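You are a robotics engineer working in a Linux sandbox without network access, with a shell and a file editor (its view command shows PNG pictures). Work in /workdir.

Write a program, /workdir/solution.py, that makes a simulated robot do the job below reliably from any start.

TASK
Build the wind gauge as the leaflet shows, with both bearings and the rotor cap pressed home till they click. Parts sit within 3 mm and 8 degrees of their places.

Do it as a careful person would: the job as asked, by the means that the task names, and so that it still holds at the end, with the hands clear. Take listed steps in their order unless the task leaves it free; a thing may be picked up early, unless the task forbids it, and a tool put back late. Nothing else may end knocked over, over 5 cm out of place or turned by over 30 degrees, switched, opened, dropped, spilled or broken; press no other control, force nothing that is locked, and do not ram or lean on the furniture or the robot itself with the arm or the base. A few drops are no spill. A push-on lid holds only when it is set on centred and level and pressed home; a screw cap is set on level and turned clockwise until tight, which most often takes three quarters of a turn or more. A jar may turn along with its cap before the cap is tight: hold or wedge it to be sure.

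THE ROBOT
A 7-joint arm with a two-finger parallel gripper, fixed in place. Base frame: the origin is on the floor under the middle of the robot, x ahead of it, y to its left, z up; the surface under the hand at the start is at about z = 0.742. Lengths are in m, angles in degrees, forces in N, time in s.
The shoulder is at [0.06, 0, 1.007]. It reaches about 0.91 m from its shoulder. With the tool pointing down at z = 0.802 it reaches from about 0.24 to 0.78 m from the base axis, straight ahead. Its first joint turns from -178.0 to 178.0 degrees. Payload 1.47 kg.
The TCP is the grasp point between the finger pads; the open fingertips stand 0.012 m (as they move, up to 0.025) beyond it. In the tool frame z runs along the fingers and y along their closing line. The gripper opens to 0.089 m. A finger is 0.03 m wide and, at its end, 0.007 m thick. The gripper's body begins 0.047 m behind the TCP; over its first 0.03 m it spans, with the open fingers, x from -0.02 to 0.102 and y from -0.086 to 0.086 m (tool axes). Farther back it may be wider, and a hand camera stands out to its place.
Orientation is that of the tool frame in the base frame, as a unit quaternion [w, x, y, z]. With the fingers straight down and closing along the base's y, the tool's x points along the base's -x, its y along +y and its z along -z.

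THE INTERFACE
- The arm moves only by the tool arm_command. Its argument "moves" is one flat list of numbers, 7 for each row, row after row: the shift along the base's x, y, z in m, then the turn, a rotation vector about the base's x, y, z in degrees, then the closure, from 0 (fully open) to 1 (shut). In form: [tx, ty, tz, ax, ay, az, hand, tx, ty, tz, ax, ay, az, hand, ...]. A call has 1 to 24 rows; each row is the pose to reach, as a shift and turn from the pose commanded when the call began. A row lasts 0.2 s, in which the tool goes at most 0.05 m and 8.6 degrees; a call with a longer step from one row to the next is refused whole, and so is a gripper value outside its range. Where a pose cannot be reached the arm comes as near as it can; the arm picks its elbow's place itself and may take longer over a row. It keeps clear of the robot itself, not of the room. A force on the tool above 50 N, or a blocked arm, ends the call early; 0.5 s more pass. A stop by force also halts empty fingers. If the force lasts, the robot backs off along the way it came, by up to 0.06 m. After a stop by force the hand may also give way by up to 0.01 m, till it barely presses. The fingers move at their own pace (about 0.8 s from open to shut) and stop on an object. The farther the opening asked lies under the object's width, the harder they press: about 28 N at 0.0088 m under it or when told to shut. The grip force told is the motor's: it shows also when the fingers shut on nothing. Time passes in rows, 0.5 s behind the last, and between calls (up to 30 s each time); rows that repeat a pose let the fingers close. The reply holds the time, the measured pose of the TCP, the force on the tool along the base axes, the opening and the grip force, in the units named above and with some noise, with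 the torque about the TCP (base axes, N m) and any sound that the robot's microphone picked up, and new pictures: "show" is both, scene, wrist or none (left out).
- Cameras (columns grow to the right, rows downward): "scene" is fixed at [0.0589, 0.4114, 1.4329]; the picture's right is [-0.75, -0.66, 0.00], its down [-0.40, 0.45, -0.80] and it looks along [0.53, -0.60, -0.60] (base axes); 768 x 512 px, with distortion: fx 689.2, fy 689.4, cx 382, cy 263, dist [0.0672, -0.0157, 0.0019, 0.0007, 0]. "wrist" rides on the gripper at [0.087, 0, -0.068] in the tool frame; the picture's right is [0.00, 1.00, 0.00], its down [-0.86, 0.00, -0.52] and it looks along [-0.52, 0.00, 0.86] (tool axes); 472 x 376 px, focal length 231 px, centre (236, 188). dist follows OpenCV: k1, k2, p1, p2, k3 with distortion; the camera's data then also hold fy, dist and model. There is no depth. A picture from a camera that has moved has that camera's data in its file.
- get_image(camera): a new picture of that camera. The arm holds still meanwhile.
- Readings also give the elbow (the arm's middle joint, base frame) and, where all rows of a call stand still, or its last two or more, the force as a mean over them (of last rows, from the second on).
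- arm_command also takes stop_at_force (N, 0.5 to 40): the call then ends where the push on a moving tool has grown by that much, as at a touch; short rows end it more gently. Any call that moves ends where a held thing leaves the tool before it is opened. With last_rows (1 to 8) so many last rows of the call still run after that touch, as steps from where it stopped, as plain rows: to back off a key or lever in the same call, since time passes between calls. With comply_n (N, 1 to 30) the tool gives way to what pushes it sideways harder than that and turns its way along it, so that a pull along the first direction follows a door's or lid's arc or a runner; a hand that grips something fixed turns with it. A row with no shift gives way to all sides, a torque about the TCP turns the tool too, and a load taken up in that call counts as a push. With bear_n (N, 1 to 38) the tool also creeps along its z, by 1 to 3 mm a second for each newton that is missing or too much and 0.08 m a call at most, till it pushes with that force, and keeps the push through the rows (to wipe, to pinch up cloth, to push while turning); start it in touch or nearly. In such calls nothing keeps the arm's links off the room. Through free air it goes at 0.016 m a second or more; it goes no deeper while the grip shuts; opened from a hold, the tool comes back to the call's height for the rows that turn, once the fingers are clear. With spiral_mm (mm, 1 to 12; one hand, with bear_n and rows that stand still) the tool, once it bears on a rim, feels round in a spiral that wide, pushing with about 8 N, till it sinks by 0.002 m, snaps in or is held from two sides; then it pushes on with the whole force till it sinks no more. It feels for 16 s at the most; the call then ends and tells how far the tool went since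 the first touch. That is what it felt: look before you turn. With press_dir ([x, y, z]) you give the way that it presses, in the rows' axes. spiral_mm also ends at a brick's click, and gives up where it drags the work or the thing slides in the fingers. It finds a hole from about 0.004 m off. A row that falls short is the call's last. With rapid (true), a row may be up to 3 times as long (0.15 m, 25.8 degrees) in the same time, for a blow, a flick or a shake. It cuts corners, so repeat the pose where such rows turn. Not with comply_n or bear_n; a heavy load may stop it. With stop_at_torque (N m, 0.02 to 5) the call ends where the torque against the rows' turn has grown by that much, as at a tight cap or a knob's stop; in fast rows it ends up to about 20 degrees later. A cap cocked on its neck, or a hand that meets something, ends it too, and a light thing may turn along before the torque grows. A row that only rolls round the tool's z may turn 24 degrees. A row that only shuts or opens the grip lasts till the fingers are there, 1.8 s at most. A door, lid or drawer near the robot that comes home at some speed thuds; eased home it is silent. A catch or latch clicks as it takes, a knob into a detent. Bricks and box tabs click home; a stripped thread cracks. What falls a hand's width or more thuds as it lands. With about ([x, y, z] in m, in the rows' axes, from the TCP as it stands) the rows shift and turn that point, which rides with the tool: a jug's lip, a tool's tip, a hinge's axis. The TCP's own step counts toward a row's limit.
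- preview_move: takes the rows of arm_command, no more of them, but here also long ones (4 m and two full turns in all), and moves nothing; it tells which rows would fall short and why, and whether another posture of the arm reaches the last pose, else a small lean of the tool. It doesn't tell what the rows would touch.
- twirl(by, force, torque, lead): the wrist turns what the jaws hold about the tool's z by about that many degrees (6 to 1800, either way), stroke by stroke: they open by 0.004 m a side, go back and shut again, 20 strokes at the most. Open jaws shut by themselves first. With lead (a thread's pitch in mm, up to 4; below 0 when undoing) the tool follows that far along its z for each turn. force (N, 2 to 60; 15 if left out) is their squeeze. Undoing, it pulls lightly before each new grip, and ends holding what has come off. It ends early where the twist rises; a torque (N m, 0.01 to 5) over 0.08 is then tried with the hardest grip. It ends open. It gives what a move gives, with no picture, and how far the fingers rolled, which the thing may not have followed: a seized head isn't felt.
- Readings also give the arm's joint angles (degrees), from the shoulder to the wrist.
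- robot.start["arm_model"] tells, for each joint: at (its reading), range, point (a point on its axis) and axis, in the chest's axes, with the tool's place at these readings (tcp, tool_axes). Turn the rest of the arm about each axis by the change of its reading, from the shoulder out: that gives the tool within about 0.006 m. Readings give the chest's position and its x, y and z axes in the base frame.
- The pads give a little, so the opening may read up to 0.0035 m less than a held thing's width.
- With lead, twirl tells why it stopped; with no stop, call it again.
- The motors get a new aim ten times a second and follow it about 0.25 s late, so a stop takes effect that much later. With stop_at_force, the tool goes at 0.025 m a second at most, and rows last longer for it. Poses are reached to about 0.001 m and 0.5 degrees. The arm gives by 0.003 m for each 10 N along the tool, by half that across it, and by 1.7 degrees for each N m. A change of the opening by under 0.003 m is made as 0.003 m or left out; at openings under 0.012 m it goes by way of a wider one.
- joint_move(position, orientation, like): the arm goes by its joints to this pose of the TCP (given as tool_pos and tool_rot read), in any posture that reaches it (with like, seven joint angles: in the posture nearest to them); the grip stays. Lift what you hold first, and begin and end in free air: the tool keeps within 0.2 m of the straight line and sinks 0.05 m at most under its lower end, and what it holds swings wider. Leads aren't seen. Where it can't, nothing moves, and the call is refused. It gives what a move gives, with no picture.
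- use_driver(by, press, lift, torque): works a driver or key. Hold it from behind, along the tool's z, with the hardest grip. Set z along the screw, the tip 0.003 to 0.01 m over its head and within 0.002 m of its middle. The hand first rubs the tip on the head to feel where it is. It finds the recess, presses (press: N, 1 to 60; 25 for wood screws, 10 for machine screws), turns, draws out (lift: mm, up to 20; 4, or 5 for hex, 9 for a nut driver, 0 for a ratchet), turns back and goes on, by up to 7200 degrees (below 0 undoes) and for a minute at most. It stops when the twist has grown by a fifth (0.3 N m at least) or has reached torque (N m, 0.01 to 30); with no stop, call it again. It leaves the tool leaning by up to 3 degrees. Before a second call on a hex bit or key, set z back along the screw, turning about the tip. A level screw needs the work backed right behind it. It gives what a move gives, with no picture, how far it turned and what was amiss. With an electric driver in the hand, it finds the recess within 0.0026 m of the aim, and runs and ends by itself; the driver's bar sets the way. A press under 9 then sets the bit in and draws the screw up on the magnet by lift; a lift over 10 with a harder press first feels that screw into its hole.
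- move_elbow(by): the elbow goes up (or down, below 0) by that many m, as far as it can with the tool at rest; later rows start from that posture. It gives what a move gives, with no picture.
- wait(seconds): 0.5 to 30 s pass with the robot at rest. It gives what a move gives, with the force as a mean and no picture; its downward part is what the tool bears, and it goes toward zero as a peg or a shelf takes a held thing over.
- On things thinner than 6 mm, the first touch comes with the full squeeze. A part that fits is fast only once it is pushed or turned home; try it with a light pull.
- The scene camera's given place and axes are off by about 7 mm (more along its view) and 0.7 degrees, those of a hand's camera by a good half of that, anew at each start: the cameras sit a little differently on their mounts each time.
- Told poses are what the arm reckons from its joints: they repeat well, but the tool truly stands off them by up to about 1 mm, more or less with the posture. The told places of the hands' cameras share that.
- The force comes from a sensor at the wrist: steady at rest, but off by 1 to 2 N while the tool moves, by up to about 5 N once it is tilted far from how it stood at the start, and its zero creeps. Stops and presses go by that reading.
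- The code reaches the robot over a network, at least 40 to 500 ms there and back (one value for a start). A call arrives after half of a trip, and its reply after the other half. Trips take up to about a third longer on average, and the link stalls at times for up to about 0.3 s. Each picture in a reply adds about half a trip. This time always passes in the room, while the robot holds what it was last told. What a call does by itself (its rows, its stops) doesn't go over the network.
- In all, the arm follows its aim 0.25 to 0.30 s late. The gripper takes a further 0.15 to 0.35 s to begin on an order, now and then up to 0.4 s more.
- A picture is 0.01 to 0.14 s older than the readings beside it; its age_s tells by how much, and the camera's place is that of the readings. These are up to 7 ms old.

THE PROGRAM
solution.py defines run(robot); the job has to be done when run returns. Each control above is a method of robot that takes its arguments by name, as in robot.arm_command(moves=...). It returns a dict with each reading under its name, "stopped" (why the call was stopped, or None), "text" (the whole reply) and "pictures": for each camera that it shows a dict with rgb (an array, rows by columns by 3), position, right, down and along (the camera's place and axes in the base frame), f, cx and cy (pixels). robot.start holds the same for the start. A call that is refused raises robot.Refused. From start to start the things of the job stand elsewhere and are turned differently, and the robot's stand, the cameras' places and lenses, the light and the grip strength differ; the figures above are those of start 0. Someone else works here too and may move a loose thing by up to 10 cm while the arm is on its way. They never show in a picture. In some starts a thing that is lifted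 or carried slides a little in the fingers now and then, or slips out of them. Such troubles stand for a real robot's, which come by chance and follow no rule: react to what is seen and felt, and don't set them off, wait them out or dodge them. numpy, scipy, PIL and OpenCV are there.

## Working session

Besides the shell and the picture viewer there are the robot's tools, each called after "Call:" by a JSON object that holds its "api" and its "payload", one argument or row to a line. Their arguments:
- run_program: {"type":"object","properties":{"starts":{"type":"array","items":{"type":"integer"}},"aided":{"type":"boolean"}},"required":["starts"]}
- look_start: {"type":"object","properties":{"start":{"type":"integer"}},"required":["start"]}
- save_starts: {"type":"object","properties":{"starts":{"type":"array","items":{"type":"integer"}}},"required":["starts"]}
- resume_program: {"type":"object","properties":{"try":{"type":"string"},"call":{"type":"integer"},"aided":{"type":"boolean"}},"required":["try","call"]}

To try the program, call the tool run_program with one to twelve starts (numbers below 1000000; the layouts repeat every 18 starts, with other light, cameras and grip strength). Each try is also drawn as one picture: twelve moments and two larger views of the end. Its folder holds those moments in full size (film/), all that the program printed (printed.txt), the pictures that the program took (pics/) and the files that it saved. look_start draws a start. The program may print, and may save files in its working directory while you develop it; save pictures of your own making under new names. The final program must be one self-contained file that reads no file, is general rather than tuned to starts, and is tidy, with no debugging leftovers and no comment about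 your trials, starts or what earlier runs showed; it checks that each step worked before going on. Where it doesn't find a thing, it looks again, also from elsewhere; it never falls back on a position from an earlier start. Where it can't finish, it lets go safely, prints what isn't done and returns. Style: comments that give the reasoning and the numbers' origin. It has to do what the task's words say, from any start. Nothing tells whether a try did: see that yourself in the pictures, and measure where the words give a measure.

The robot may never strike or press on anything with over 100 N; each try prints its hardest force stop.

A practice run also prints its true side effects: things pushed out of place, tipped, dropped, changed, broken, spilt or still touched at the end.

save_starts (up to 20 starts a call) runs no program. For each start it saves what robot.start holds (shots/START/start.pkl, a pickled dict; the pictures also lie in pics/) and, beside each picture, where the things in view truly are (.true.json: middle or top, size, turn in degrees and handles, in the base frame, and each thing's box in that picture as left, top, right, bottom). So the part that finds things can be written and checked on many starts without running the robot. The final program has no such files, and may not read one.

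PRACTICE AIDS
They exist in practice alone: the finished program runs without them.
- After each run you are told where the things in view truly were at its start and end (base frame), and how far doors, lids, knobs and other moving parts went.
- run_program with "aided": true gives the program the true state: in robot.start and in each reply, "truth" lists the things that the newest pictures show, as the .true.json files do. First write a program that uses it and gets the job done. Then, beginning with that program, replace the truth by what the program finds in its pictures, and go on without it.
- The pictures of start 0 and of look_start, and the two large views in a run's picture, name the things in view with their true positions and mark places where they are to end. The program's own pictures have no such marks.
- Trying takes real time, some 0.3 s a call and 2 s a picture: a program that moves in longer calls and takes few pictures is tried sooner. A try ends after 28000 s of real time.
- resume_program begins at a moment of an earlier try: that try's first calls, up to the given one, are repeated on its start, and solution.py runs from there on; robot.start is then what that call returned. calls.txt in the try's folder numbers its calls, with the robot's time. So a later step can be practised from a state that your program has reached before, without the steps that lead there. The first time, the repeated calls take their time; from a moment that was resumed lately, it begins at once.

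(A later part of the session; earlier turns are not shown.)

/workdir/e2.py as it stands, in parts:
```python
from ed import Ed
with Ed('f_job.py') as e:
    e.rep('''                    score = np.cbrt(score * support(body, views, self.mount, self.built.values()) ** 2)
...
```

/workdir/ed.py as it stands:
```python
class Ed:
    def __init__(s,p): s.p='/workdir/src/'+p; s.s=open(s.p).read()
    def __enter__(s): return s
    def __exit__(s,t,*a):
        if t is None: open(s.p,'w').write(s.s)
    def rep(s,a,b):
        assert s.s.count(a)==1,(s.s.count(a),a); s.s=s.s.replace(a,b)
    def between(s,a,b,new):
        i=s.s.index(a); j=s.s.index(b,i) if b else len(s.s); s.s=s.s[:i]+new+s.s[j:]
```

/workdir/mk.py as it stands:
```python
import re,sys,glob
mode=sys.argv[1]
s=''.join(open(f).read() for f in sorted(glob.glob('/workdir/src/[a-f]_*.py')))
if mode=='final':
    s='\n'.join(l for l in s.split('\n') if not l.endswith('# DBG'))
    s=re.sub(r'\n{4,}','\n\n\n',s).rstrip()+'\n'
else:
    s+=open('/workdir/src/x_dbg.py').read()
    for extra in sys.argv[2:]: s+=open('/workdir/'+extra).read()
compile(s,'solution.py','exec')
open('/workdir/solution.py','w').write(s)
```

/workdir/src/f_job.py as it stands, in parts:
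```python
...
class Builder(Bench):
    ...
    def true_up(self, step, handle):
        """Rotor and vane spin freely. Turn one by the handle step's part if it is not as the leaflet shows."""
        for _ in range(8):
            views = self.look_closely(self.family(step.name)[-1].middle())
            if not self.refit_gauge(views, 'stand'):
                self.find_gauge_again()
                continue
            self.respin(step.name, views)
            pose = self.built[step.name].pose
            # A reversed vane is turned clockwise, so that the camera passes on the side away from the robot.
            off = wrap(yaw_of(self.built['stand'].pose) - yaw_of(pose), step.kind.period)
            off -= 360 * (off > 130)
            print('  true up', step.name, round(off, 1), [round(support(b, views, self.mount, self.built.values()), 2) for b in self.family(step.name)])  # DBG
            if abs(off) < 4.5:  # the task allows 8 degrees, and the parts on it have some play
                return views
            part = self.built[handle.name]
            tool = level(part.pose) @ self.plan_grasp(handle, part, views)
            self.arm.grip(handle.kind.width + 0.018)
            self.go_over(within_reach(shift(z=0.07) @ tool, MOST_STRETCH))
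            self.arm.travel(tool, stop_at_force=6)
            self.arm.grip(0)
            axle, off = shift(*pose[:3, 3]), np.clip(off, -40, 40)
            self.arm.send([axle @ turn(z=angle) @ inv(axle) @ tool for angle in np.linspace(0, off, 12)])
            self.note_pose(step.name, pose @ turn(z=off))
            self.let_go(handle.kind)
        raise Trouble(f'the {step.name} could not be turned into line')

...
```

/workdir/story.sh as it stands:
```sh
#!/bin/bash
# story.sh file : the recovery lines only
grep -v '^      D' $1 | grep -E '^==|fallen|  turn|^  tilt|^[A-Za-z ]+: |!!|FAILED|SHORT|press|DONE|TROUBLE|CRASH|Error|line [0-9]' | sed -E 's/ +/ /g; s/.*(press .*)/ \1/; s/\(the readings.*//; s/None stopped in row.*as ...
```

```bash
cd /workdir; for s in 103 112 113; do echo "### $s"; ./story.sh runs/053_start$s/printed.txt 80 | cut -c1-2200; done; awk '/== fin/,0' runs/053_start103/printed.txt | grep -v '^ *\.$' | cut -c1-250 | tail -8; grep 'tail fin' runs/053_start113/printed.txt | head -3
```

```text
### 103
== vane bearing 71.8| press [-1. 1. 31.] ['snap'] [ 0. 0.2 -3.1]
== vane 167.5|vane: SIMULATED DROP.| stand 0.83 4 [ 0.3 -0. ] f0.41, 0.33 f0.45, 0.18 f0.62, 0.58 f0.51, 0.18 T tilt| tilt 176 [ 0.154 -0.052 0.03 ]| turn 36 9 [ 8. -27. -156.] [ -0. -17. 32.] 90| turn weight 0.93| stand 0.64 4 [ 0.5 -0.3] f0.52, 0.48 f0.79, 0.16 T tilt 92 err [-0.5 -0.3 -0.1]| tilt 91 [-0.002 -0.198 0.011]| turn 20 13 [ 6. -27. 15.] [40. 16. 42.] 0| turn weight 0.6
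== fin 818.4|DONE 939.9|
### 112
== vane bearing 59.9| press [-2. 0. 19.] ['snap'] [-0.7 -0.5 -2.7]
== vane 150.7|vane: SIMULATED DROP.| stand 0.53 4 [ 0.2 -0.1] f0.45, 0.32 f0.51 T tilt 22 err [0.2 0.6 1.8] -1.5| tilt 19 [ 0.266 -0.004 0.023]| turn 17 13 [ -5. -1. -90.] [40. 0. 60.] 0|Picking up the vane: the fingers did not close on the vane.| stand 0.85 4 [0.1 0.3] f0.46, 0.37 f0.56 T tilt 22 err [ 0.7 -0.2 1.9] 0.6| tilt 20 [ 0.268 -0.003 0.023]| turn 80 13 [-5. 1. 93.] [46. -0. 21.] 0| turn weight 0.54| SHORT [ 0.6 -0.3 2. ]F[ 0.1 -0.6 4.7]| stand 0.81 2 [0. 0.2] f0.52, 0.36 f0.55 T tilt 22 err [ 0.5 -0.6 1.4] -0.1| tilt 20 [ 0.27 -0.004 0.022]| turn 26 13 [ -4. 0. -87.] [40. 0. 60.] 0| turn weight 0.22| !! 857.4 [0.6846, -0.2258, 0.8632] 0.0 None stopped in row 4: the held thing le|Picking up the vane: the part slipped out of the fingers.| stand 0.75 4 [ 0.1 -0.1] f0.5, 0.5 f0.55, 0.13 T tilt 22 err [0.6 0.5 1.7] 0.4| tilt 20 [ 0.263 -0.004 0.023]| turn 88 13 [-4. 0. 94.] [-40. -0. 60.] 0|Picking up the vane: the fingers did not close on the vane.| stand 0.82 4 [-0. -0.2] f0.66, 0.34 f0.66, 0.23 T tilt 92 err [0.4 0.9 0.7] -4.| tilt 91 [0.264 0.01 0.015]| turn 42 13 [ 4. 0. -66.] [ 51. -16. 20.] 90| !! 1016.6 [0.6645, -0.2274, 0.7902] 0.0248 touch| turn weight 0.62| stand 0.7 4 [1.3 0.5] f0.59, 0.44 f0.66, 0.21 T tilt 92 err [-14.1 -1. 15.4] -1| tilt 176 [ 0.018 -0.193 0.026]| turn 99 9 [ 2. 31. 3.] [-0. 17. 32.] 90|Picking up the vane: the fingers did not close on the vane.| stand 0.77 4 [-0.1 -0.1] f0.52, 0.47 f0.88, 0.21 T tilt 92 err [0.7 0.6 0.5] -4| tilt 91 [ 0.018 -0.177 0.011]| turn 13 13 [-20. -2. 91.] [40. 16. 7.] 0| turn weight 0.41| !! 1268.4 [0.4892, -0.0364, 0.9856] 0.0 thud stopped in row 1: the held thing l|vane: the part slipped out of the fingers.|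 stand 0.69 4 [1.3 0.5] f0.65, 0.53 f0.87, 0.2 T tilt 92 err [0.9 0.4 0.3] -4.1| tilt 91 [-0.01 -0.214 0.01 ]| turn 13 13 [-20. -2. 95.] [40. 16. 7.] 0| turn weight 0.49
== fin 1666.4|fin: the fin is not where it was.|DONE 1821.7|
### 113
== vane bearing 73.7| press [-3. 2. 21.] ['snap'] [-0.3 0.3 -3. ]
== vane 176.8|vane: SIMULATED DROP.| stand 0.76 4 [ 0.4 -0.3] f0.75, 0.4 f0.76, 0.21 T tilt 92 err [-0.1 0.7 -0.2] -| tilt 93 [ 0.315 -0.012 0.015]| turn 26 13 [-20. -3. 88.] [40. 16. 7.] 0| turn weight 0.92
== fin 579.1|Stopped: no upright fin was found.|Not done: fin.|DONE 816.3|
  T tilt 0 err [-0.5 -0.2  0.1] -0.3
   stand 0.8 1 [-0.3  0.4]   vane 0.8 1 [ 0.7 -0.5]   best [0.  0.2 0. ] [ 0.4 -0.   0.1] 0.95  T tilt 0 err [-0.9  0.6  0.8] -0.1
   stand 0.81 1 [0.  0.1]   vane 0.84 2 [0.  0.1]   best [0.  0.1 0. ] [-0.1 -0.   0.1] 0.95  T tilt 1 err [-0.8 -0.1 -0.2] -0.1
   stand 0.81 1 [0.  0.1]   vane 0.84 2 [ 0.1 -0.1]   best [0.  0.1 0. ] [-0. -0.  0.] 0.94  T tilt 1 err [-0.7 -0.3  0.1] -0.1
  in  . . . . . . . . . [ 0.1  0.  -0.3]F[ 0.6 -0.9  1.5] [ 0.2 -0.2 -0.5]F[ 0.8 -2.1  3.5]
   stand 0.76 2 [ 0.1 -0.2]   vane 0.72 2 [-0.9 -0.2]   best [-0.5  0.4  0.1] [-0.2 -0.6 -0.2] 0.9  result [-0.5  0.3  0.3][ 1.1 -0.2 -0.1] 0.88  T tilt 2 err [-0.8  0.6 -0.7] 0.1
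All parts of the wind gauge are in place.
DONE 939.9
      D tail fin [0.594, -0.347, 0.747] -83.0 90
```

```bash
cd /workdir && python3 mk.py final && cp solution.py final_v6.py && rm -rf src_old10 && cp -r src src_old10 && grep -c 'DBG\|SIMULATED' solution.py; awk 'length>120' solution.py | wc -l; wc -l solution.py
```

```text
0
0
1729 solution.py
```

Call:
{"api": "run_program", "payload": {
  "starts": [372,373,374,375,376,377,378,379,380,381,382,383],
  "aided": false
}}

```text
start 372: the program ran to its end; ended at 888 s after 529 calls; force stops 0; side effects: none; picture: runs/054_start372/film.png
truly, at the start (base frame, m): wind gauge arm middle [0.684, 0.003, 0.779], turned -91.0 degrees; rotor hub middle [0.714, 0.373, 0.773], turned -91.0 degrees; wind scoop middle [0.745, 0.282, 0.758], turned -91.0 degrees; wind scoop middle [0.67, 0.283, 0.758], turned -91.0 degrees; wind scoop middle [0.595, 0.284, 0.758], turned -91.0 degrees; wind vane middle [0.687, -0.279, 0.765], turned -78.0 degrees; tail fin middle [0.61, -0.277, 0.773], turned -78.0 degrees; sealed bearing middle [0.538, -0.271, 0.744], turned -78.0 degrees; sealed bearing middle [0.553, -0.345, 0.744], turned -78.0 degrees; rotor cap middle [0.614, 0.374, 0.745], turned -91.0 degrees; vane parts tray middle [0.619, -0.295, 0.75], turned -78.0 degrees
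truly, at the end (base frame, m): wind gauge arm middle [0.684, 0.003, 0.779], turned -91.0 degrees; rotor hub middle [0.685, 0.114, 0.84], turned -90.0 degrees; wind scoop middle [0.693, 0.064, 0.857], turned -90.0 degrees; wind scoop middle [0.638, 0.132, 0.857], turned 150.0 degrees; wind scoop middle [0.725, 0.145, 0.857], turned 30.0 degrees; wind vane middle [0.682, -0.109, 0.833], turned -91.0 degrees; tail fin middle [0.681, -0.181, 0.874], turned -91.0 degrees; sealed bearing middle [0.682, -0.107, 0.827], turned -74.0 degrees; rotor cap middle [0.685, 0.114, 0.871], turned -159.0 degrees
All parts of the wind gauge are in place.

start 373: the program ran to its end; ended at 978 s after 550 calls; force stops 0; side effects: none; picture: runs/054_start373/film.png
truly, at the start (base frame, m): wind gauge arm middle [0.701, 0.07, 0.789], turned -75.0 degrees; rotor hub middle [0.631, 0.434, 0.783], turned -75.0 degrees; wind scoop middle [0.686, 0.355, 0.768], turned -75.0 degrees; wind scoop middle [0.613, 0.336, 0.768], turned -75.0 degrees; wind scoop middle [0.541, 0.317, 0.768], turned -75.0 degrees; wind vane middle [0.8, -0.206, 0.775], turned -82.0 degrees; tail fin middle [0.724, -0.199, 0.783], turned -82.0 degrees; sealed bearing middle [0.652, -0.19, 0.754], turned -82.0 degrees; sealed bearing middle [0.663, -0.264, 0.754], turned -82.0 degrees; rotor cap middle [0.534, 0.409, 0.755], turned -75.0 degrees
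truly, at the end (base frame, m): wind gauge arm middle [0.701, 0.07, 0.789], turned -75.0 degrees; rotor hub middle [0.673, 0.176, 0.85], turned -71.0 degrees; wind scoop middle [0.696, 0.131, 0.866], turned -71.0 degrees; wind scoop middle [0.622, 0.179, 0.866], turned 168.0 degrees; wind scoop middle [0.7, 0.219, 0.866], turned 49.0 degrees; wind vane middle [0.729, -0.039, 0.843], turned -76.0 degrees; tail fin middle [0.746, -0.109, 0.884], turned -76.0 degrees; sealed bearing middle [0.728, -0.036, 0.837], turned -67.0 degrees; sealed bearing middle [0.673, 0.177, 0.837], turned -41.0 degrees; rotor cap middle [0.673, 0.176, 0.881], turned -160.0 degrees
All parts of the wind gauge are in place.

start 374: the program ran to its end; ended at 1135 s after 560 calls; force stops 0; side effects: none; picture: runs/054_start374/film.png
truly, at the start (base frame, m): wind gauge arm middle [0.687, -0.178, 0.786], turned -95.0 degrees; rotor hub middle [0.743, 0.189, 0.779], turned -95.0 degrees; wind scoop middle [0.768, 0.096, 0.765], turned -95.0 degrees; wind scoop middle [0.693, 0.102, 0.765], turned -95.0 degrees; wind scoop middle [0.618, 0.108, 0.765], turned -95.0 degrees; wind vane middle [0.686, -0.503, 0.772], turned -111.0 degrees; tail fin middle [0.623, -0.459, 0.78], turned -112.0 degrees; sealed bearing middle [0.565, -0.415, 0.751], turned -112.0 degrees; sealed bearing middle [0.538, -0.485, 0.751], turned -112.0 degrees; rotor cap middle [0.643, 0.197, 0.752], turned -95.0 degrees; rotor parts tray middle [0.687, 0.124, 0.757], turned -95.0 degrees
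truly, at the end (base frame, m): wind gauge arm middle [0.687, -0.178, 0.786], turned -95.0 degrees; rotor hub middle [0.696, -0.068, 0.846], turned -93.0 degrees; wind scoop middle [0.65, -0.046, 0.863], turned 147.0 degrees; wind scoop middle [0.701, -0.118, 0.863], turned -93.0 degrees; wind scoop middle [0.737, -0.039, 0.863], turned 27.0 degrees; wind vane middle [0.677, -0.29, 0.839], turned -94.0 degrees; tail fin middle [0.672, -0.362, 0.88], turned -95.0 degrees; sealed bearing middle [0.677, -0.287, 0.834], turned -97.0 degrees; rotor cap middle [0.696, -0.068, 0.878], turned -179.0 degrees
All parts of the wind gauge are in place.

start 375: the program ran to its end; ended at 907 s after 534 calls; force stops 0; side effects: none; picture: runs/054_start375/film.png
truly, at the start (base frame, m): wind gauge arm middle [0.681, -0.121, 0.793], turned -93.0 degrees; rotor hub middle [0.726, 0.247, 0.787], turned -93.0 degrees; wind scoop middle [0.753, 0.155, 0.772], turned -93.0 degrees; wind scoop middle [0.678, 0.159, 0.772], turned -93.0 degrees; wind scoop middle [0.603, 0.163, 0.772], turned -93.0 degrees; wind vane middle [0.698, -0.402, 0.779], turned -88.0 degrees; tail fin middle [0.623, -0.387, 0.787], turned -88.0 degrees; sealed bearing middle [0.552, -0.369, 0.758], turned -88.0 degrees; sealed bearing middle [0.554, -0.444, 0.758], turned -88.0 degrees; rotor cap middle [0.626, 0.253, 0.759], turned -93.0 degrees
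truly, at the end (base frame, m): wind gauge arm middle [0.681, -0.121, 0.793], turned -93.0 degrees; rotor hub middle [0.686, -0.011, 0.854], turned -93.0 degrees; wind scoop middle [0.692, -0.061, 0.87], turned -92.0 degrees; wind scoop middle [0.64, 0.01, 0.87], turned 147.0 degrees; wind scoop middle [0.727, 0.019, 0.87], turned 27.0 degrees; wind vane middle [0.675, -0.234, 0.847], turned -92.0 degrees; tail fin middle [0.672, -0.305, 0.888], turned -92.0 degrees; sealed bearing middle [0.675, -0.231, 0.841], turned -87.0 degrees; sealed bearing middle [0.687, -0.011, 0.841], turned -59.0 degrees; rotor cap middle [0.686, -0.011, 0.885], turned -163.0 degrees
All parts of the wind gauge are in place.

start 376: the program ran to its end; ended at 890 s after 539 calls; force stops 0; side effects: none; picture: runs/054_start376/film.png
truly, at the start (base frame, m): wind gauge arm middle [0.661, 0.148, 0.785], turned -81.0 degrees; rotor hub middle [0.626, 0.517, 0.778], turned -81.0 degrees; wind scoop middle [0.673, 0.433, 0.764], turned -81.0 degrees; wind scoop middle [0.599, 0.421, 0.764], turned -81.0 degrees; wind scoop middle [0.525, 0.409, 0.764], turned -81.0 degrees; wind vane middle [0.758, -0.146, 0.771], turned -76.0 degrees; tail fin middle [0.682, -0.148, 0.779], turned -76.0 degrees; sealed bearing middle [0.609, -0.145, 0.75], turned -76.0 degrees; sealed bearing middle [0.627, -0.218, 0.75], turned -76.0 degrees; rotor cap middle [0.527, 0.501, 0.751], turned -81.0 degrees
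truly, at the end (base frame, m): wind gauge arm middle [0.661, 0.148, 0.785], turned -81.0 degrees; rotor hub middle [0.643, 0.257, 0.845], turned -78.0 degrees; wind scoop middle [0.661, 0.209, 0.862], turned -78.0 degrees; wind scoop middle [0.593, 0.265, 0.862], turned 162.0 degrees; wind scoop middle [0.675, 0.296, 0.862], turned 42.0 degrees; wind vane middle [0.679, 0.037, 0.838], turned -82.0 degrees; tail fin middle [0.689, -0.034, 0.879], turned -82.0 degrees; sealed bearing middle [0.678, 0.039, 0.833], turned -57.0 degrees; rotor cap middle [0.643, 0.257, 0.877], turned -148.0 degrees
All parts of the wind gauge are in place.

start 377: the program ran to its end; ended at 912 s after 532 calls; force stops 0; side effects: none; picture: runs/054_start377/film.png
truly, at the start (base frame, m): wind gauge arm middle [0.656, -0.186, 0.776], turned -104.0 degrees; rotor hub middle [0.768, 0.167, 0.769], turned -104.0 degrees; wind scoop middle [0.778, 0.071, 0.755], turned -104.0 degrees; wind scoop middle [0.706, 0.089, 0.755], turned -104.0 degrees; wind scoop middle [0.633, 0.107, 0.755], turned -104.0 degrees; wind vane middle [0.618, -0.497, 0.762], turned -98.0 degrees; tail fin middle [0.547, -0.469, 0.77], turned -99.0 degrees; sealed bearing middle [0.481, -0.439, 0.741], turned -99.0 degrees; sealed bearing middle [0.469, -0.513, 0.741], turned -99.0 degrees; rotor cap middle [0.671, 0.191, 0.742], turned -104.0 degrees
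truly, at the end (base frame, m): wind gauge arm middle [0.656, -0.186, 0.776], turned -104.0 degrees; rotor hub middle [0.682, -0.08, 0.836], turned -106.0 degrees; wind scoop middle [0.642, -0.049, 0.853], turned 134.0 degrees; wind scoop middle [0.676, -0.13, 0.853], turned -106.0 degrees; wind scoop middle [0.729, -0.06, 0.853], turned 14.0 degrees; wind vane middle [0.629, -0.296, 0.829], turned -103.0 degrees; tail fin middle [0.613, -0.366, 0.871], turned -104.0 degrees; sealed bearing middle [0.63, -0.293, 0.824], turned -89.0 degrees; rotor cap middle [0.682, -0.08, 0.868], turned -173.0 degrees
All parts of the wind gauge are in place.

start 378: the program ran to its end; ended at 1094 s after 619 calls; force stops 0; side effects: none; picture: runs/054_start378/film.png
truly, at the start (base frame, m): wind gauge arm middle [0.643, -0.187, 0.787], turned -95.0 degrees; rotor hub middle [0.701, 0.179, 0.781], turned -95.0 degrees; wind scoop middle [0.726, 0.086, 0.766], turned -95.0 degrees; wind scoop middle [0.651, 0.093, 0.766], turned -95.0 degrees; wind scoop middle [0.576, 0.099, 0.766], turned -95.0 degrees; wind vane middle [0.629, -0.489, 0.773], turned -91.0 degrees; tail fin middle [0.554, -0.471, 0.781], turned -91.0 degrees; sealed bearing middle [0.485, -0.449, 0.752], turned -91.0 degrees; sealed bearing middle [0.484, -0.524, 0.752], turned -91.0 degrees; rotor cap middle [0.602, 0.188, 0.753], turned -95.0 degrees; rotor parts tray middle [0.645, 0.114, 0.758], turned -95.0 degrees
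truly, at the end (base frame, m): wind gauge arm middle [0.643, -0.187, 0.787], turned -95.0 degrees; rotor hub middle [0.653, -0.077, 0.848], turned -95.0 degrees; wind scoop middle [0.656, -0.128, 0.865], turned -95.0 degrees; wind scoop middle [0.608, -0.055, 0.865], turned 145.0 degrees; wind scoop middle [0.695, -0.05, 0.865], turned 25.0 degrees; wind vane middle [0.633, -0.299, 0.841], turned -95.0 degrees; tail fin middle [0.626, -0.371, 0.882], turned -95.0 degrees; sealed bearing middle [0.633, -0.296, 0.835], turned -97.0 degrees; rotor cap middle [0.653, -0.077, 0.879], turned -177.0 degrees
rotor bearing: the part slipped out of the fingers.
All parts of the wind gauge are in place.

start 379: the program ran to its end; ended at 883 s after 524 calls; force stops 0; side effects: none; picture: runs/054_start379/film.png
truly, at the start (base frame, m): wind gauge arm middle [0.649, -0.178, 0.794], turned -98.0 degrees; rotor hub middle [0.723, 0.185, 0.787], turned -98.0 degrees; wind scoop middle [0.743, 0.091, 0.773], turned -98.0 degrees; wind scoop middle [0.669, 0.101, 0.773], turned -98.0 degrees; wind scoop middle [0.595, 0.111, 0.773], turned -98.0 degrees; wind vane middle [0.633, -0.457, 0.779], turned -90.0 degrees; tail fin middle [0.558, -0.439, 0.787], turned -91.0 degrees; sealed bearing middle [0.488, -0.418, 0.759], turned -91.0 degrees; sealed bearing middle [0.487, -0.493, 0.759], turned -91.0 degrees; rotor cap middle [0.624, 0.198, 0.76], turned -98.0 degrees; rotor parts tray middle [0.665, 0.122, 0.765], turned -98.0 degrees
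truly, at the end (base frame, m): wind gauge arm middle [0.649, -0.178, 0.794], turned -98.0 degrees; rotor hub middle [0.664, -0.069, 0.854], turned -97.0 degrees; wind scoop middle [0.665, -0.12, 0.871], turned -97.0 degrees; wind scoop middle [0.62, -0.045, 0.871], turned 142.0 degrees; wind scoop middle [0.707, -0.043, 0.871], turned 23.0 degrees; wind vane middle [0.634, -0.29, 0.847], turned -98.0 degrees; tail fin middle [0.624, -0.361, 0.888], turned -99.0 degrees; sealed bearing middle [0.635, -0.287, 0.842], turned -87.0 degrees; rotor cap middle [0.664, -0.069, 0.885], turned -169.0 degrees
All parts of the wind gauge are in place.

start 380: the program ran to its end; ended at 948 s after 558 calls; force stops 0; side effects: none; picture: runs/054_start380/film.png
truly, at the start (base frame, m): wind gauge arm middle [0.648, -0.085, 0.789], turned -92.0 degrees; rotor hub middle [0.685, 0.284, 0.783], turned -92.0 degrees; wind scoop middle [0.715, 0.192, 0.768], turned -92.0 degrees; wind scoop middle [0.64, 0.195, 0.768], turned -92.0 degrees; wind scoop middle [0.565, 0.197, 0.768], turned -92.0 degrees; wind vane middle [0.683, -0.423, 0.775], turned -98.0 degrees; tail fin middle [0.611, -0.396, 0.783], turned -98.0 degrees; sealed bearing middle [0.544, -0.367, 0.754], turned -98.0 degrees; sealed bearing middle [0.534, -0.442, 0.754], turned -98.0 degrees; rotor cap middle [0.585, 0.287, 0.755], turned -92.0 degrees; vane parts tray middle [0.613, -0.417, 0.76], turned -98.0 degrees
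truly, at the end (base frame, m): wind gauge arm middle [0.648, -0.085, 0.789], turned -92.0 degrees; rotor hub middle [0.652, 0.025, 0.85], turned -90.0 degrees; wind scoop middle [0.659, -0.025, 0.867], turned -90.0 degrees; wind scoop middle [0.605, 0.044, 0.867], turned 150.0 degrees; wind scoop middle [0.691, 0.057, 0.867], turned 30.0 degrees; wind vane middle [0.644, -0.198, 0.843], turned -92.0 degrees; tail fin middle [0.641, -0.269, 0.884], turned -93.0 degrees; sealed bearing middle [0.644, -0.195, 0.837], turned -28.0 degrees; rotor cap middle [0.652, 0.025, 0.881], turned -163.0 degrees
rotor bearing: the bearing is not where it was.
All parts of the wind gauge are in place.

start 381: the program ran to its end; ended at 968 s after 538 calls; force stops 0; side effects: none; picture: runs/054_start381/film.png
truly, at the start (base frame, m): wind gauge arm middle [0.656, -0.17, 0.783], turned -92.0 degrees; rotor hub middle [0.691, 0.199, 0.777], turned -92.0 degrees; wind scoop middle [0.721, 0.107, 0.762], turned -92.0 degrees; wind scoop middle [0.646, 0.109, 0.762], turned -92.0 degrees; wind scoop middle [0.571, 0.111, 0.762], turned -92.0 degrees; wind vane middle [0.681, -0.471, 0.769], turned -96.0 degrees; tail fin middle [0.608, -0.446, 0.777], turned -96.0 degrees; sealed bearing middle [0.541, -0.418, 0.748], turned -96.0 degrees; sealed bearing middle [0.533, -0.493, 0.748], turned -96.0 degrees; rotor cap middle [0.591, 0.202, 0.749], turned -92.0 degrees; vane parts tray middle [0.611, -0.466, 0.754], turned -96.0 degrees
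truly, at the end (base frame, m): wind gauge arm middle [0.656, -0.17, 0.783], turned -92.0 degrees; rotor hub middle [0.659, -0.06, 0.844], turned -88.0 degrees; wind scoop middle [0.667, -0.11, 0.86], turned -88.0 degrees; wind scoop middle [0.611, -0.043, 0.86], turned 152.0 degrees; wind scoop middle [0.697, -0.027, 0.86], turned 32.0 degrees; wind vane middle [0.652, -0.283, 0.837], turned -92.0 degrees; tail fin middle [0.65, -0.355, 0.878], turned -92.0 degrees; sealed bearing middle [0.652, -0.28, 0.831], turned -98.0 degrees; rotor cap middle [0.659, -0.06, 0.875], turned -178.0 degrees
All parts of the wind gauge are in place.

start 382: the program ran to its end; ended at 876 s after 525 calls; force stops 0; side effects: none; picture: runs/054_start382/film.png
truly, at the start (base frame, m): wind gauge arm middle [0.682, -0.003, 0.781], turned -88.0 degrees; rotor hub middle [0.695, 0.368, 0.774], turned -88.0 degrees; wind scoop middle [0.73, 0.278, 0.76], turned -88.0 degrees; wind scoop middle [0.655, 0.276, 0.76], turned -88.0 degrees; wind scoop middle [0.58, 0.273, 0.76], turned -88.0 degrees; wind vane middle [0.725, -0.288, 0.767], turned -91.0 degrees; tail fin middle [0.651, -0.269, 0.775], turned -91.0 degrees; sealed bearing middle [0.581, -0.248, 0.746], turned -91.0 degrees; sealed bearing middle [0.58, -0.323, 0.746], turned -91.0 degrees; rotor cap middle [0.595, 0.365, 0.747], turned -88.0 degrees; vane parts tray middle [0.655, -0.29, 0.752], turned -91.0 degrees
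truly, at the end (base frame, m): wind gauge arm middle [0.682, -0.003, 0.781], turned -88.0 degrees; rotor hub middle [0.678, 0.107, 0.841], turned -88.0 degrees; wind scoop middle [0.687, 0.058, 0.858], turned -88.0 degrees; wind scoop middle [0.63, 0.124, 0.858], turned 152.0 degrees; wind scoop middle [0.716, 0.14, 0.858], turned 32.0 degrees; wind vane middle [0.685, -0.115, 0.834], turned -88.0 degrees; tail fin middle [0.688, -0.187, 0.876], turned -89.0 degrees; sealed bearing middle [0.685, -0.113, 0.829], turned -76.0 degrees; rotor cap middle [0.678, 0.107, 0.873], turned -157.0 degrees
All parts of the wind gauge are in place.

start 383: the program ran to its end; ended at 911 s after 521 calls; force stops 0; side effects: none; picture: runs/054_start383/film.png
truly, at the start (base frame, m): wind gauge arm middle [0.709, -0.061, 0.793], turned -87.0 degrees; rotor hub middle [0.714, 0.31, 0.786], turned -87.0 degrees; wind scoop middle [0.751, 0.221, 0.772], turned -87.0 degrees; wind scoop middle [0.676, 0.217, 0.772], turned -87.0 degrees; wind scoop middle [0.601, 0.213, 0.772], turned -87.0 degrees; wind vane middle [0.746, -0.347, 0.779], turned -93.0 degrees; tail fin middle [0.673, -0.326, 0.786], turned -93.0 degrees; sealed bearing middle [0.604, -0.302, 0.758], turned -93.0 degrees; sealed bearing middle [0.6, -0.377, 0.758], turned -93.0 degrees; rotor cap middle [0.614, 0.304, 0.759], turned -87.0 degrees
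truly, at the end (base frame, m): wind gauge arm middle [0.709, -0.061, 0.793], turned -87.0 degrees; rotor hub middle [0.703, 0.049, 0.853], turned -87.0 degrees; wind scoop middle [0.713, -0.001, 0.87], turned -87.0 degrees; wind scoop middle [0.655, 0.064, 0.87], turned 153.0 degrees; wind scoop middle [0.74, 0.082, 0.87], turned 33.0 degrees; wind vane middle [0.715, -0.174, 0.846], turned -88.0 degrees; tail fin middle [0.718, -0.245, 0.887], turned -88.0 degrees; sealed bearing middle [0.715, -0.171, 0.841], turned -78.0 degrees; rotor cap middle [0.703, 0.049, 0.884], turned -171.0 degrees
All parts of the wind gauge are in place.
```

```bash
cd /workdir && cmp solution.py final_v6.py && echo "solution.py is the tried file"; grep -c 'DBG\|SIMULATED\|truth\|pickle' solution.py; cat > chk054.py <<'E'
import numpy as np
# stand, hub, three scoops, vane, fin, vane bearing, cap: x y z (mm) and turn, as reported at the end of each try
R={
372:"684 3 779 -91;685 114 840 -90;693 64 857 -90;638 132 857 150;725 145 857 30;682 -109 833 -91;681 -181 874 -91;682 -107 827 0;685 114 871 0",
373:"701 70 789 -75;673 176 850 -71;696 131 866 -71;622 179 866 168;700 219 866 49;729 -39 843 -76;746 -109 884 -76;728 -36 837 0;673 176 881 0",
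374:"687 -178 786 -95;696 -68 846 -93;701 -118 863 -93;650 -46 863 147;737 -39 863 27;677 -290 839 -94;672 -362 880 -95;677 -287 834 0;696 -68 878 0",
375:"681 -121 793 -93;686 -11 854 -93;692 -61 870 -92;640 10 870 147;727 19 870 27;675 -234 847 -92;672 -305 888 -92;675 -231 841 0;686 -11 885 0",
376:"661 148 785 -81;643 257 845 -78;661 209 862 -78;593 265 862 162;675 296 862 42;679 37 838 -82;689 -34 879 -82;678 39 833 0;643 257 877 0",
377:"656 -186 776 -104;682 -80 836 -106;676 -130 853 -106;642 -49 853 134;729 -60 853 14;629 -296 829 -103;613 -366 871 -104;630 -293 824 0;682 -80 868 0",
378:"643 -187 787 -95;653 -77 848 -95;656 -128 865 -95;608 -55 865 145;695 -50 865 25;633 -299 841 -95;626 -371 882 -95;633 -296 835 0;653 -77 879 0",
379:"649 -178 794 -98;664 -69 854 -97;665 -120 871 -97;620 -45 871 142;707 -43 871 23;634 -290 847 -98;624 -361 888 -99;635 -287 842 0;664 -69 885 0",
380:"648 -85 789 -92;652 25 850 -90;659 -25 867 -90;605 44 867 150;691 57 867 30;644 -198 843 -92;641 -269 884 -93;644 -195 837 0;652 25 881 0",
381:"656 -170 783 -92;659 -60 844 -88;667 -110 860 -88;611 -43 860 152;697 -27 860 32;652 -283 837 -92;650 -355 878 -92;652 -280 831 0;659 -60 875 0",
382:"682 -3 781 -88;678 107 841 -88;687 58 858 -88;630 124 858 152;716 140 858 32;685 -115 834 -88;688 -187 876 -89;685 -113 829 0;678 107 873 0",
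383:"709 -61 793 -87;703 49 853 -87;713 -1 870 -87;655 64 870 153;740 82 870 33;715 -174 846 -88;718 -245 887 -88;715 -171 841 0;703 49 884 0"}
rot=lambda a:np.exp(1j*np.radians(a))
sc=49.7+7.6j
nom=[(-110,60.4,0),(-110+sc,77.2,0),(-110+sc*rot(-120),77.2,-120),(-110+sc*rot(120),77.2,120),(112.5,53.3,0),(184,94.5,0),(110,48,None),(-110,91.7,None)]
print('      hub  sc1  sc2  sc3  vane fin  brg  cap | worst turn | scoops against the hub')
for s,r in R.items():
    a=np.array([[float(x) for x in p.split()] for p in r.split(';')]); st=a[0]; d=[];t=[];h=[]
    for k,(p,(xy,z,yaw)) in enumerate(zip(a[1:],nom)):
        q=complex(*(p-st)[:2])/rot(st[3]); d.append(np.hypot(abs(q-xy),p[2]-st[2]-z))
        if yaw is not None: t.append(abs((p[3]-st[3]-yaw+180)%360-180))
        if 1<=k<=3: h.append(abs(complex(*(p-a[1])[:2])/rot(a[1][3])-(xy+110)))
    print(s,np.round(d,1),max(t),np.round(h,1))
E
python3 chk054.py
```

```text
solution.py is the tried file
0
      hub  sc1  sc2  sc3  vane fin  brg  cap | worst turn | scoops against the hub
372 [1.5 1.2 1.6 1.7 0.9 0.5 0.1 1.4] 1.0 [0.5 0.3 0.9]
373 [0.8 3.4 2.8 3.2 1.4 3.  1.5 0.6] 4.0 [0.6 1.2 0.5]
374 [0.8 1.3 1.5 2.1 0.4 1.3 0.7 0.8] 2.0 [0.  1.3 0.4]
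375 [1.  0.4 1.1 1.  1.  0.8 0.3 0.8] 1.0 [1.  0.4 0.7]
376 [1.  2.  2.9 3.4 0.5 1.  0.4 0.9] 3.0 [1.  0.4 0.2]
377 [1.  2.1 1.3 1.9 0.9 2.2 0.7 1. ] 2.0 [0.4 0.5 0.9]
378 [0.8 0.9 0.9 1.1 0.7 1.3 0.7 0.7] 0.0 [0.9 0.3 0.9]
379 [0.5 0.7 0.7 0.7 0.9 1.1 1.3 0.8] 1.0 [0.9 0.3 0.5]
380 [0.6 1.5 1.3 2.5 0.9 0.8 0.2 0.3] 2.0 [0.7 0.7 0.6]
381 [1.  1.3 3.9 4.4 0.9 1.3 0.2 0.9] 4.0 [1.5 0.7 0.2]
382 [0.4 0.7 0.9 0.4 1.1 0.7 0.8 0.3] 1.0 [0.5 0.7 0.2]
383 [0.5 0.8 0.8 0.9 0.7 0.8 0.3 0.8] 1.0 [0.8 0.8 0.7]
```

View /workdir/runs/054_start378/film.png

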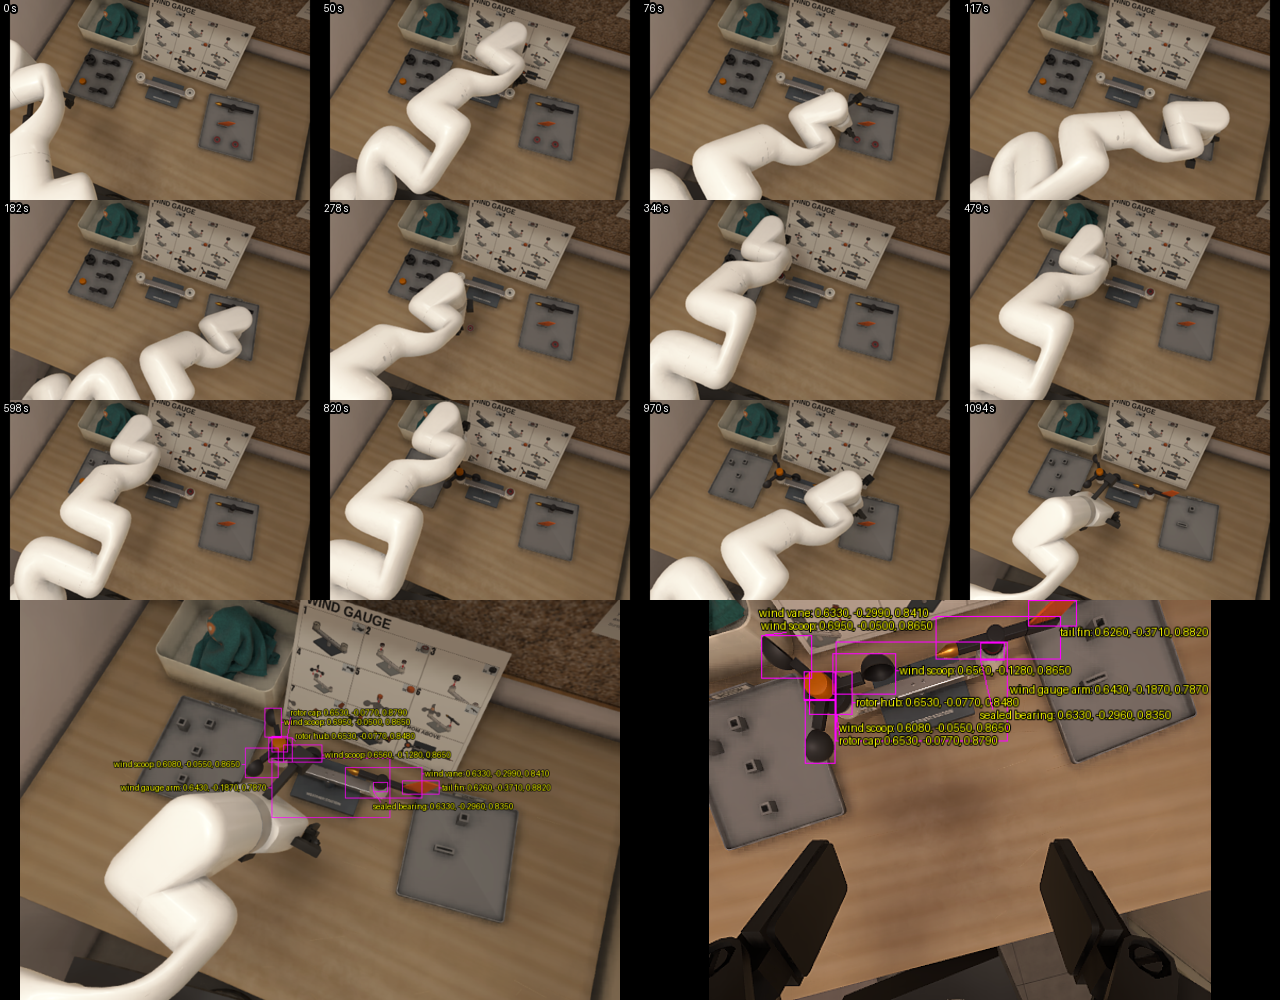

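```bash
cd /workdir && cat > e3.py <<'E'
from ed import Ed
with Ed('f_job.py') as e:
    e.rep('''if it is not as the leaflet shows."""
        for _ in range(8):
''','''if it is not as the leaflet shows."""
        # A degree moves a scoop by 0.9 mm and the fin by 1.3 mm, of the 3 mm allowed; the arm turns to 0.5 degrees.
        for tolerance in np.linspace(1, 2, 12):
''')
    e.rep('''            if abs(off) < 4.5:  # the task allows 8 degrees, and the parts on it have some play
''','''            if abs(off) < tolerance:
''')
E
PYTHONPATH=. python3 e3.py && python3 mk.py debug && sed -i 's/for tolerance in np.linspace(1, 2, 12):/for tolerance in [0, *np.linspace(1, 2, 12)]:/' solution.py && grep -n -A32 'def true_up' solution.py | cut -c1-170
```

```text
1709:    def true_up(self, step, handle):
1710-        """Rotor and vane spin freely. Turn one by the handle step's part if it is not as the leaflet shows."""
1711-        # A degree moves a scoop by 0.9 mm and the fin by 1.3 mm, of the 3 mm allowed; the arm turns to 0.5 degrees.
1712-        for tolerance in [0, *np.linspace(1, 2, 12)]:
1713-            views = self.look_closely(self.family(step.name)[-1].middle())
1714-            if not self.refit_gauge(views, 'stand'):
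1715-                self.find_gauge_again()
1716-                continue
1717-            self.respin(step.name, views)
1718-            pose = self.built[step.name].pose
1719-            # A reversed vane is turned clockwise, so that the camera passes on the side away from the robot.
1720-            off = wrap(yaw_of(self.built['stand'].pose) - yaw_of(pose), step.kind.period)
1721-            off -= 360 * (off > 130)
1722-            print('  true up', step.name, round(off, 1), [round(support(b, views, self.mount, self.built.values()), 2) for b in self.family(step.name)])  # DBG
1723-            if abs(off) < tolerance:
1724-                return views
1725-            part = self.built[handle.name]
1726-            tool = level(part.pose) @ self.plan_grasp(handle, part, views)
1727-            self.arm.grip(handle.kind.width + 0.018)
1728-            self.go_over(within_reach(shift(z=0.07) @ tool, MOST_STRETCH))
1729-            self.arm.travel(tool, stop_at_force=6)
1730-            self.arm.grip(0)
1731-            axle, off = shift(*pose[:3, 3]), np.clip(off, -40, 40)
1732-            self.arm.send([axle @ turn(z=angle) @ inv(axle) @ tool for angle in np.linspace(0, off, 12)])
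1733-            self.note_pose(step.name, pose @ turn(z=off))
1734-            self.let_go(handle.kind)
1735-        raise Trouble(f'the {step.name} could not be turned into line')
1736-
1737-    def build(self):
1738-        self.find_stand()
1739-        for step in STEPS:
1740-            print('==', step.name, self.arm.reply['clock'])  # DBG
1741-            self.do(step)
```

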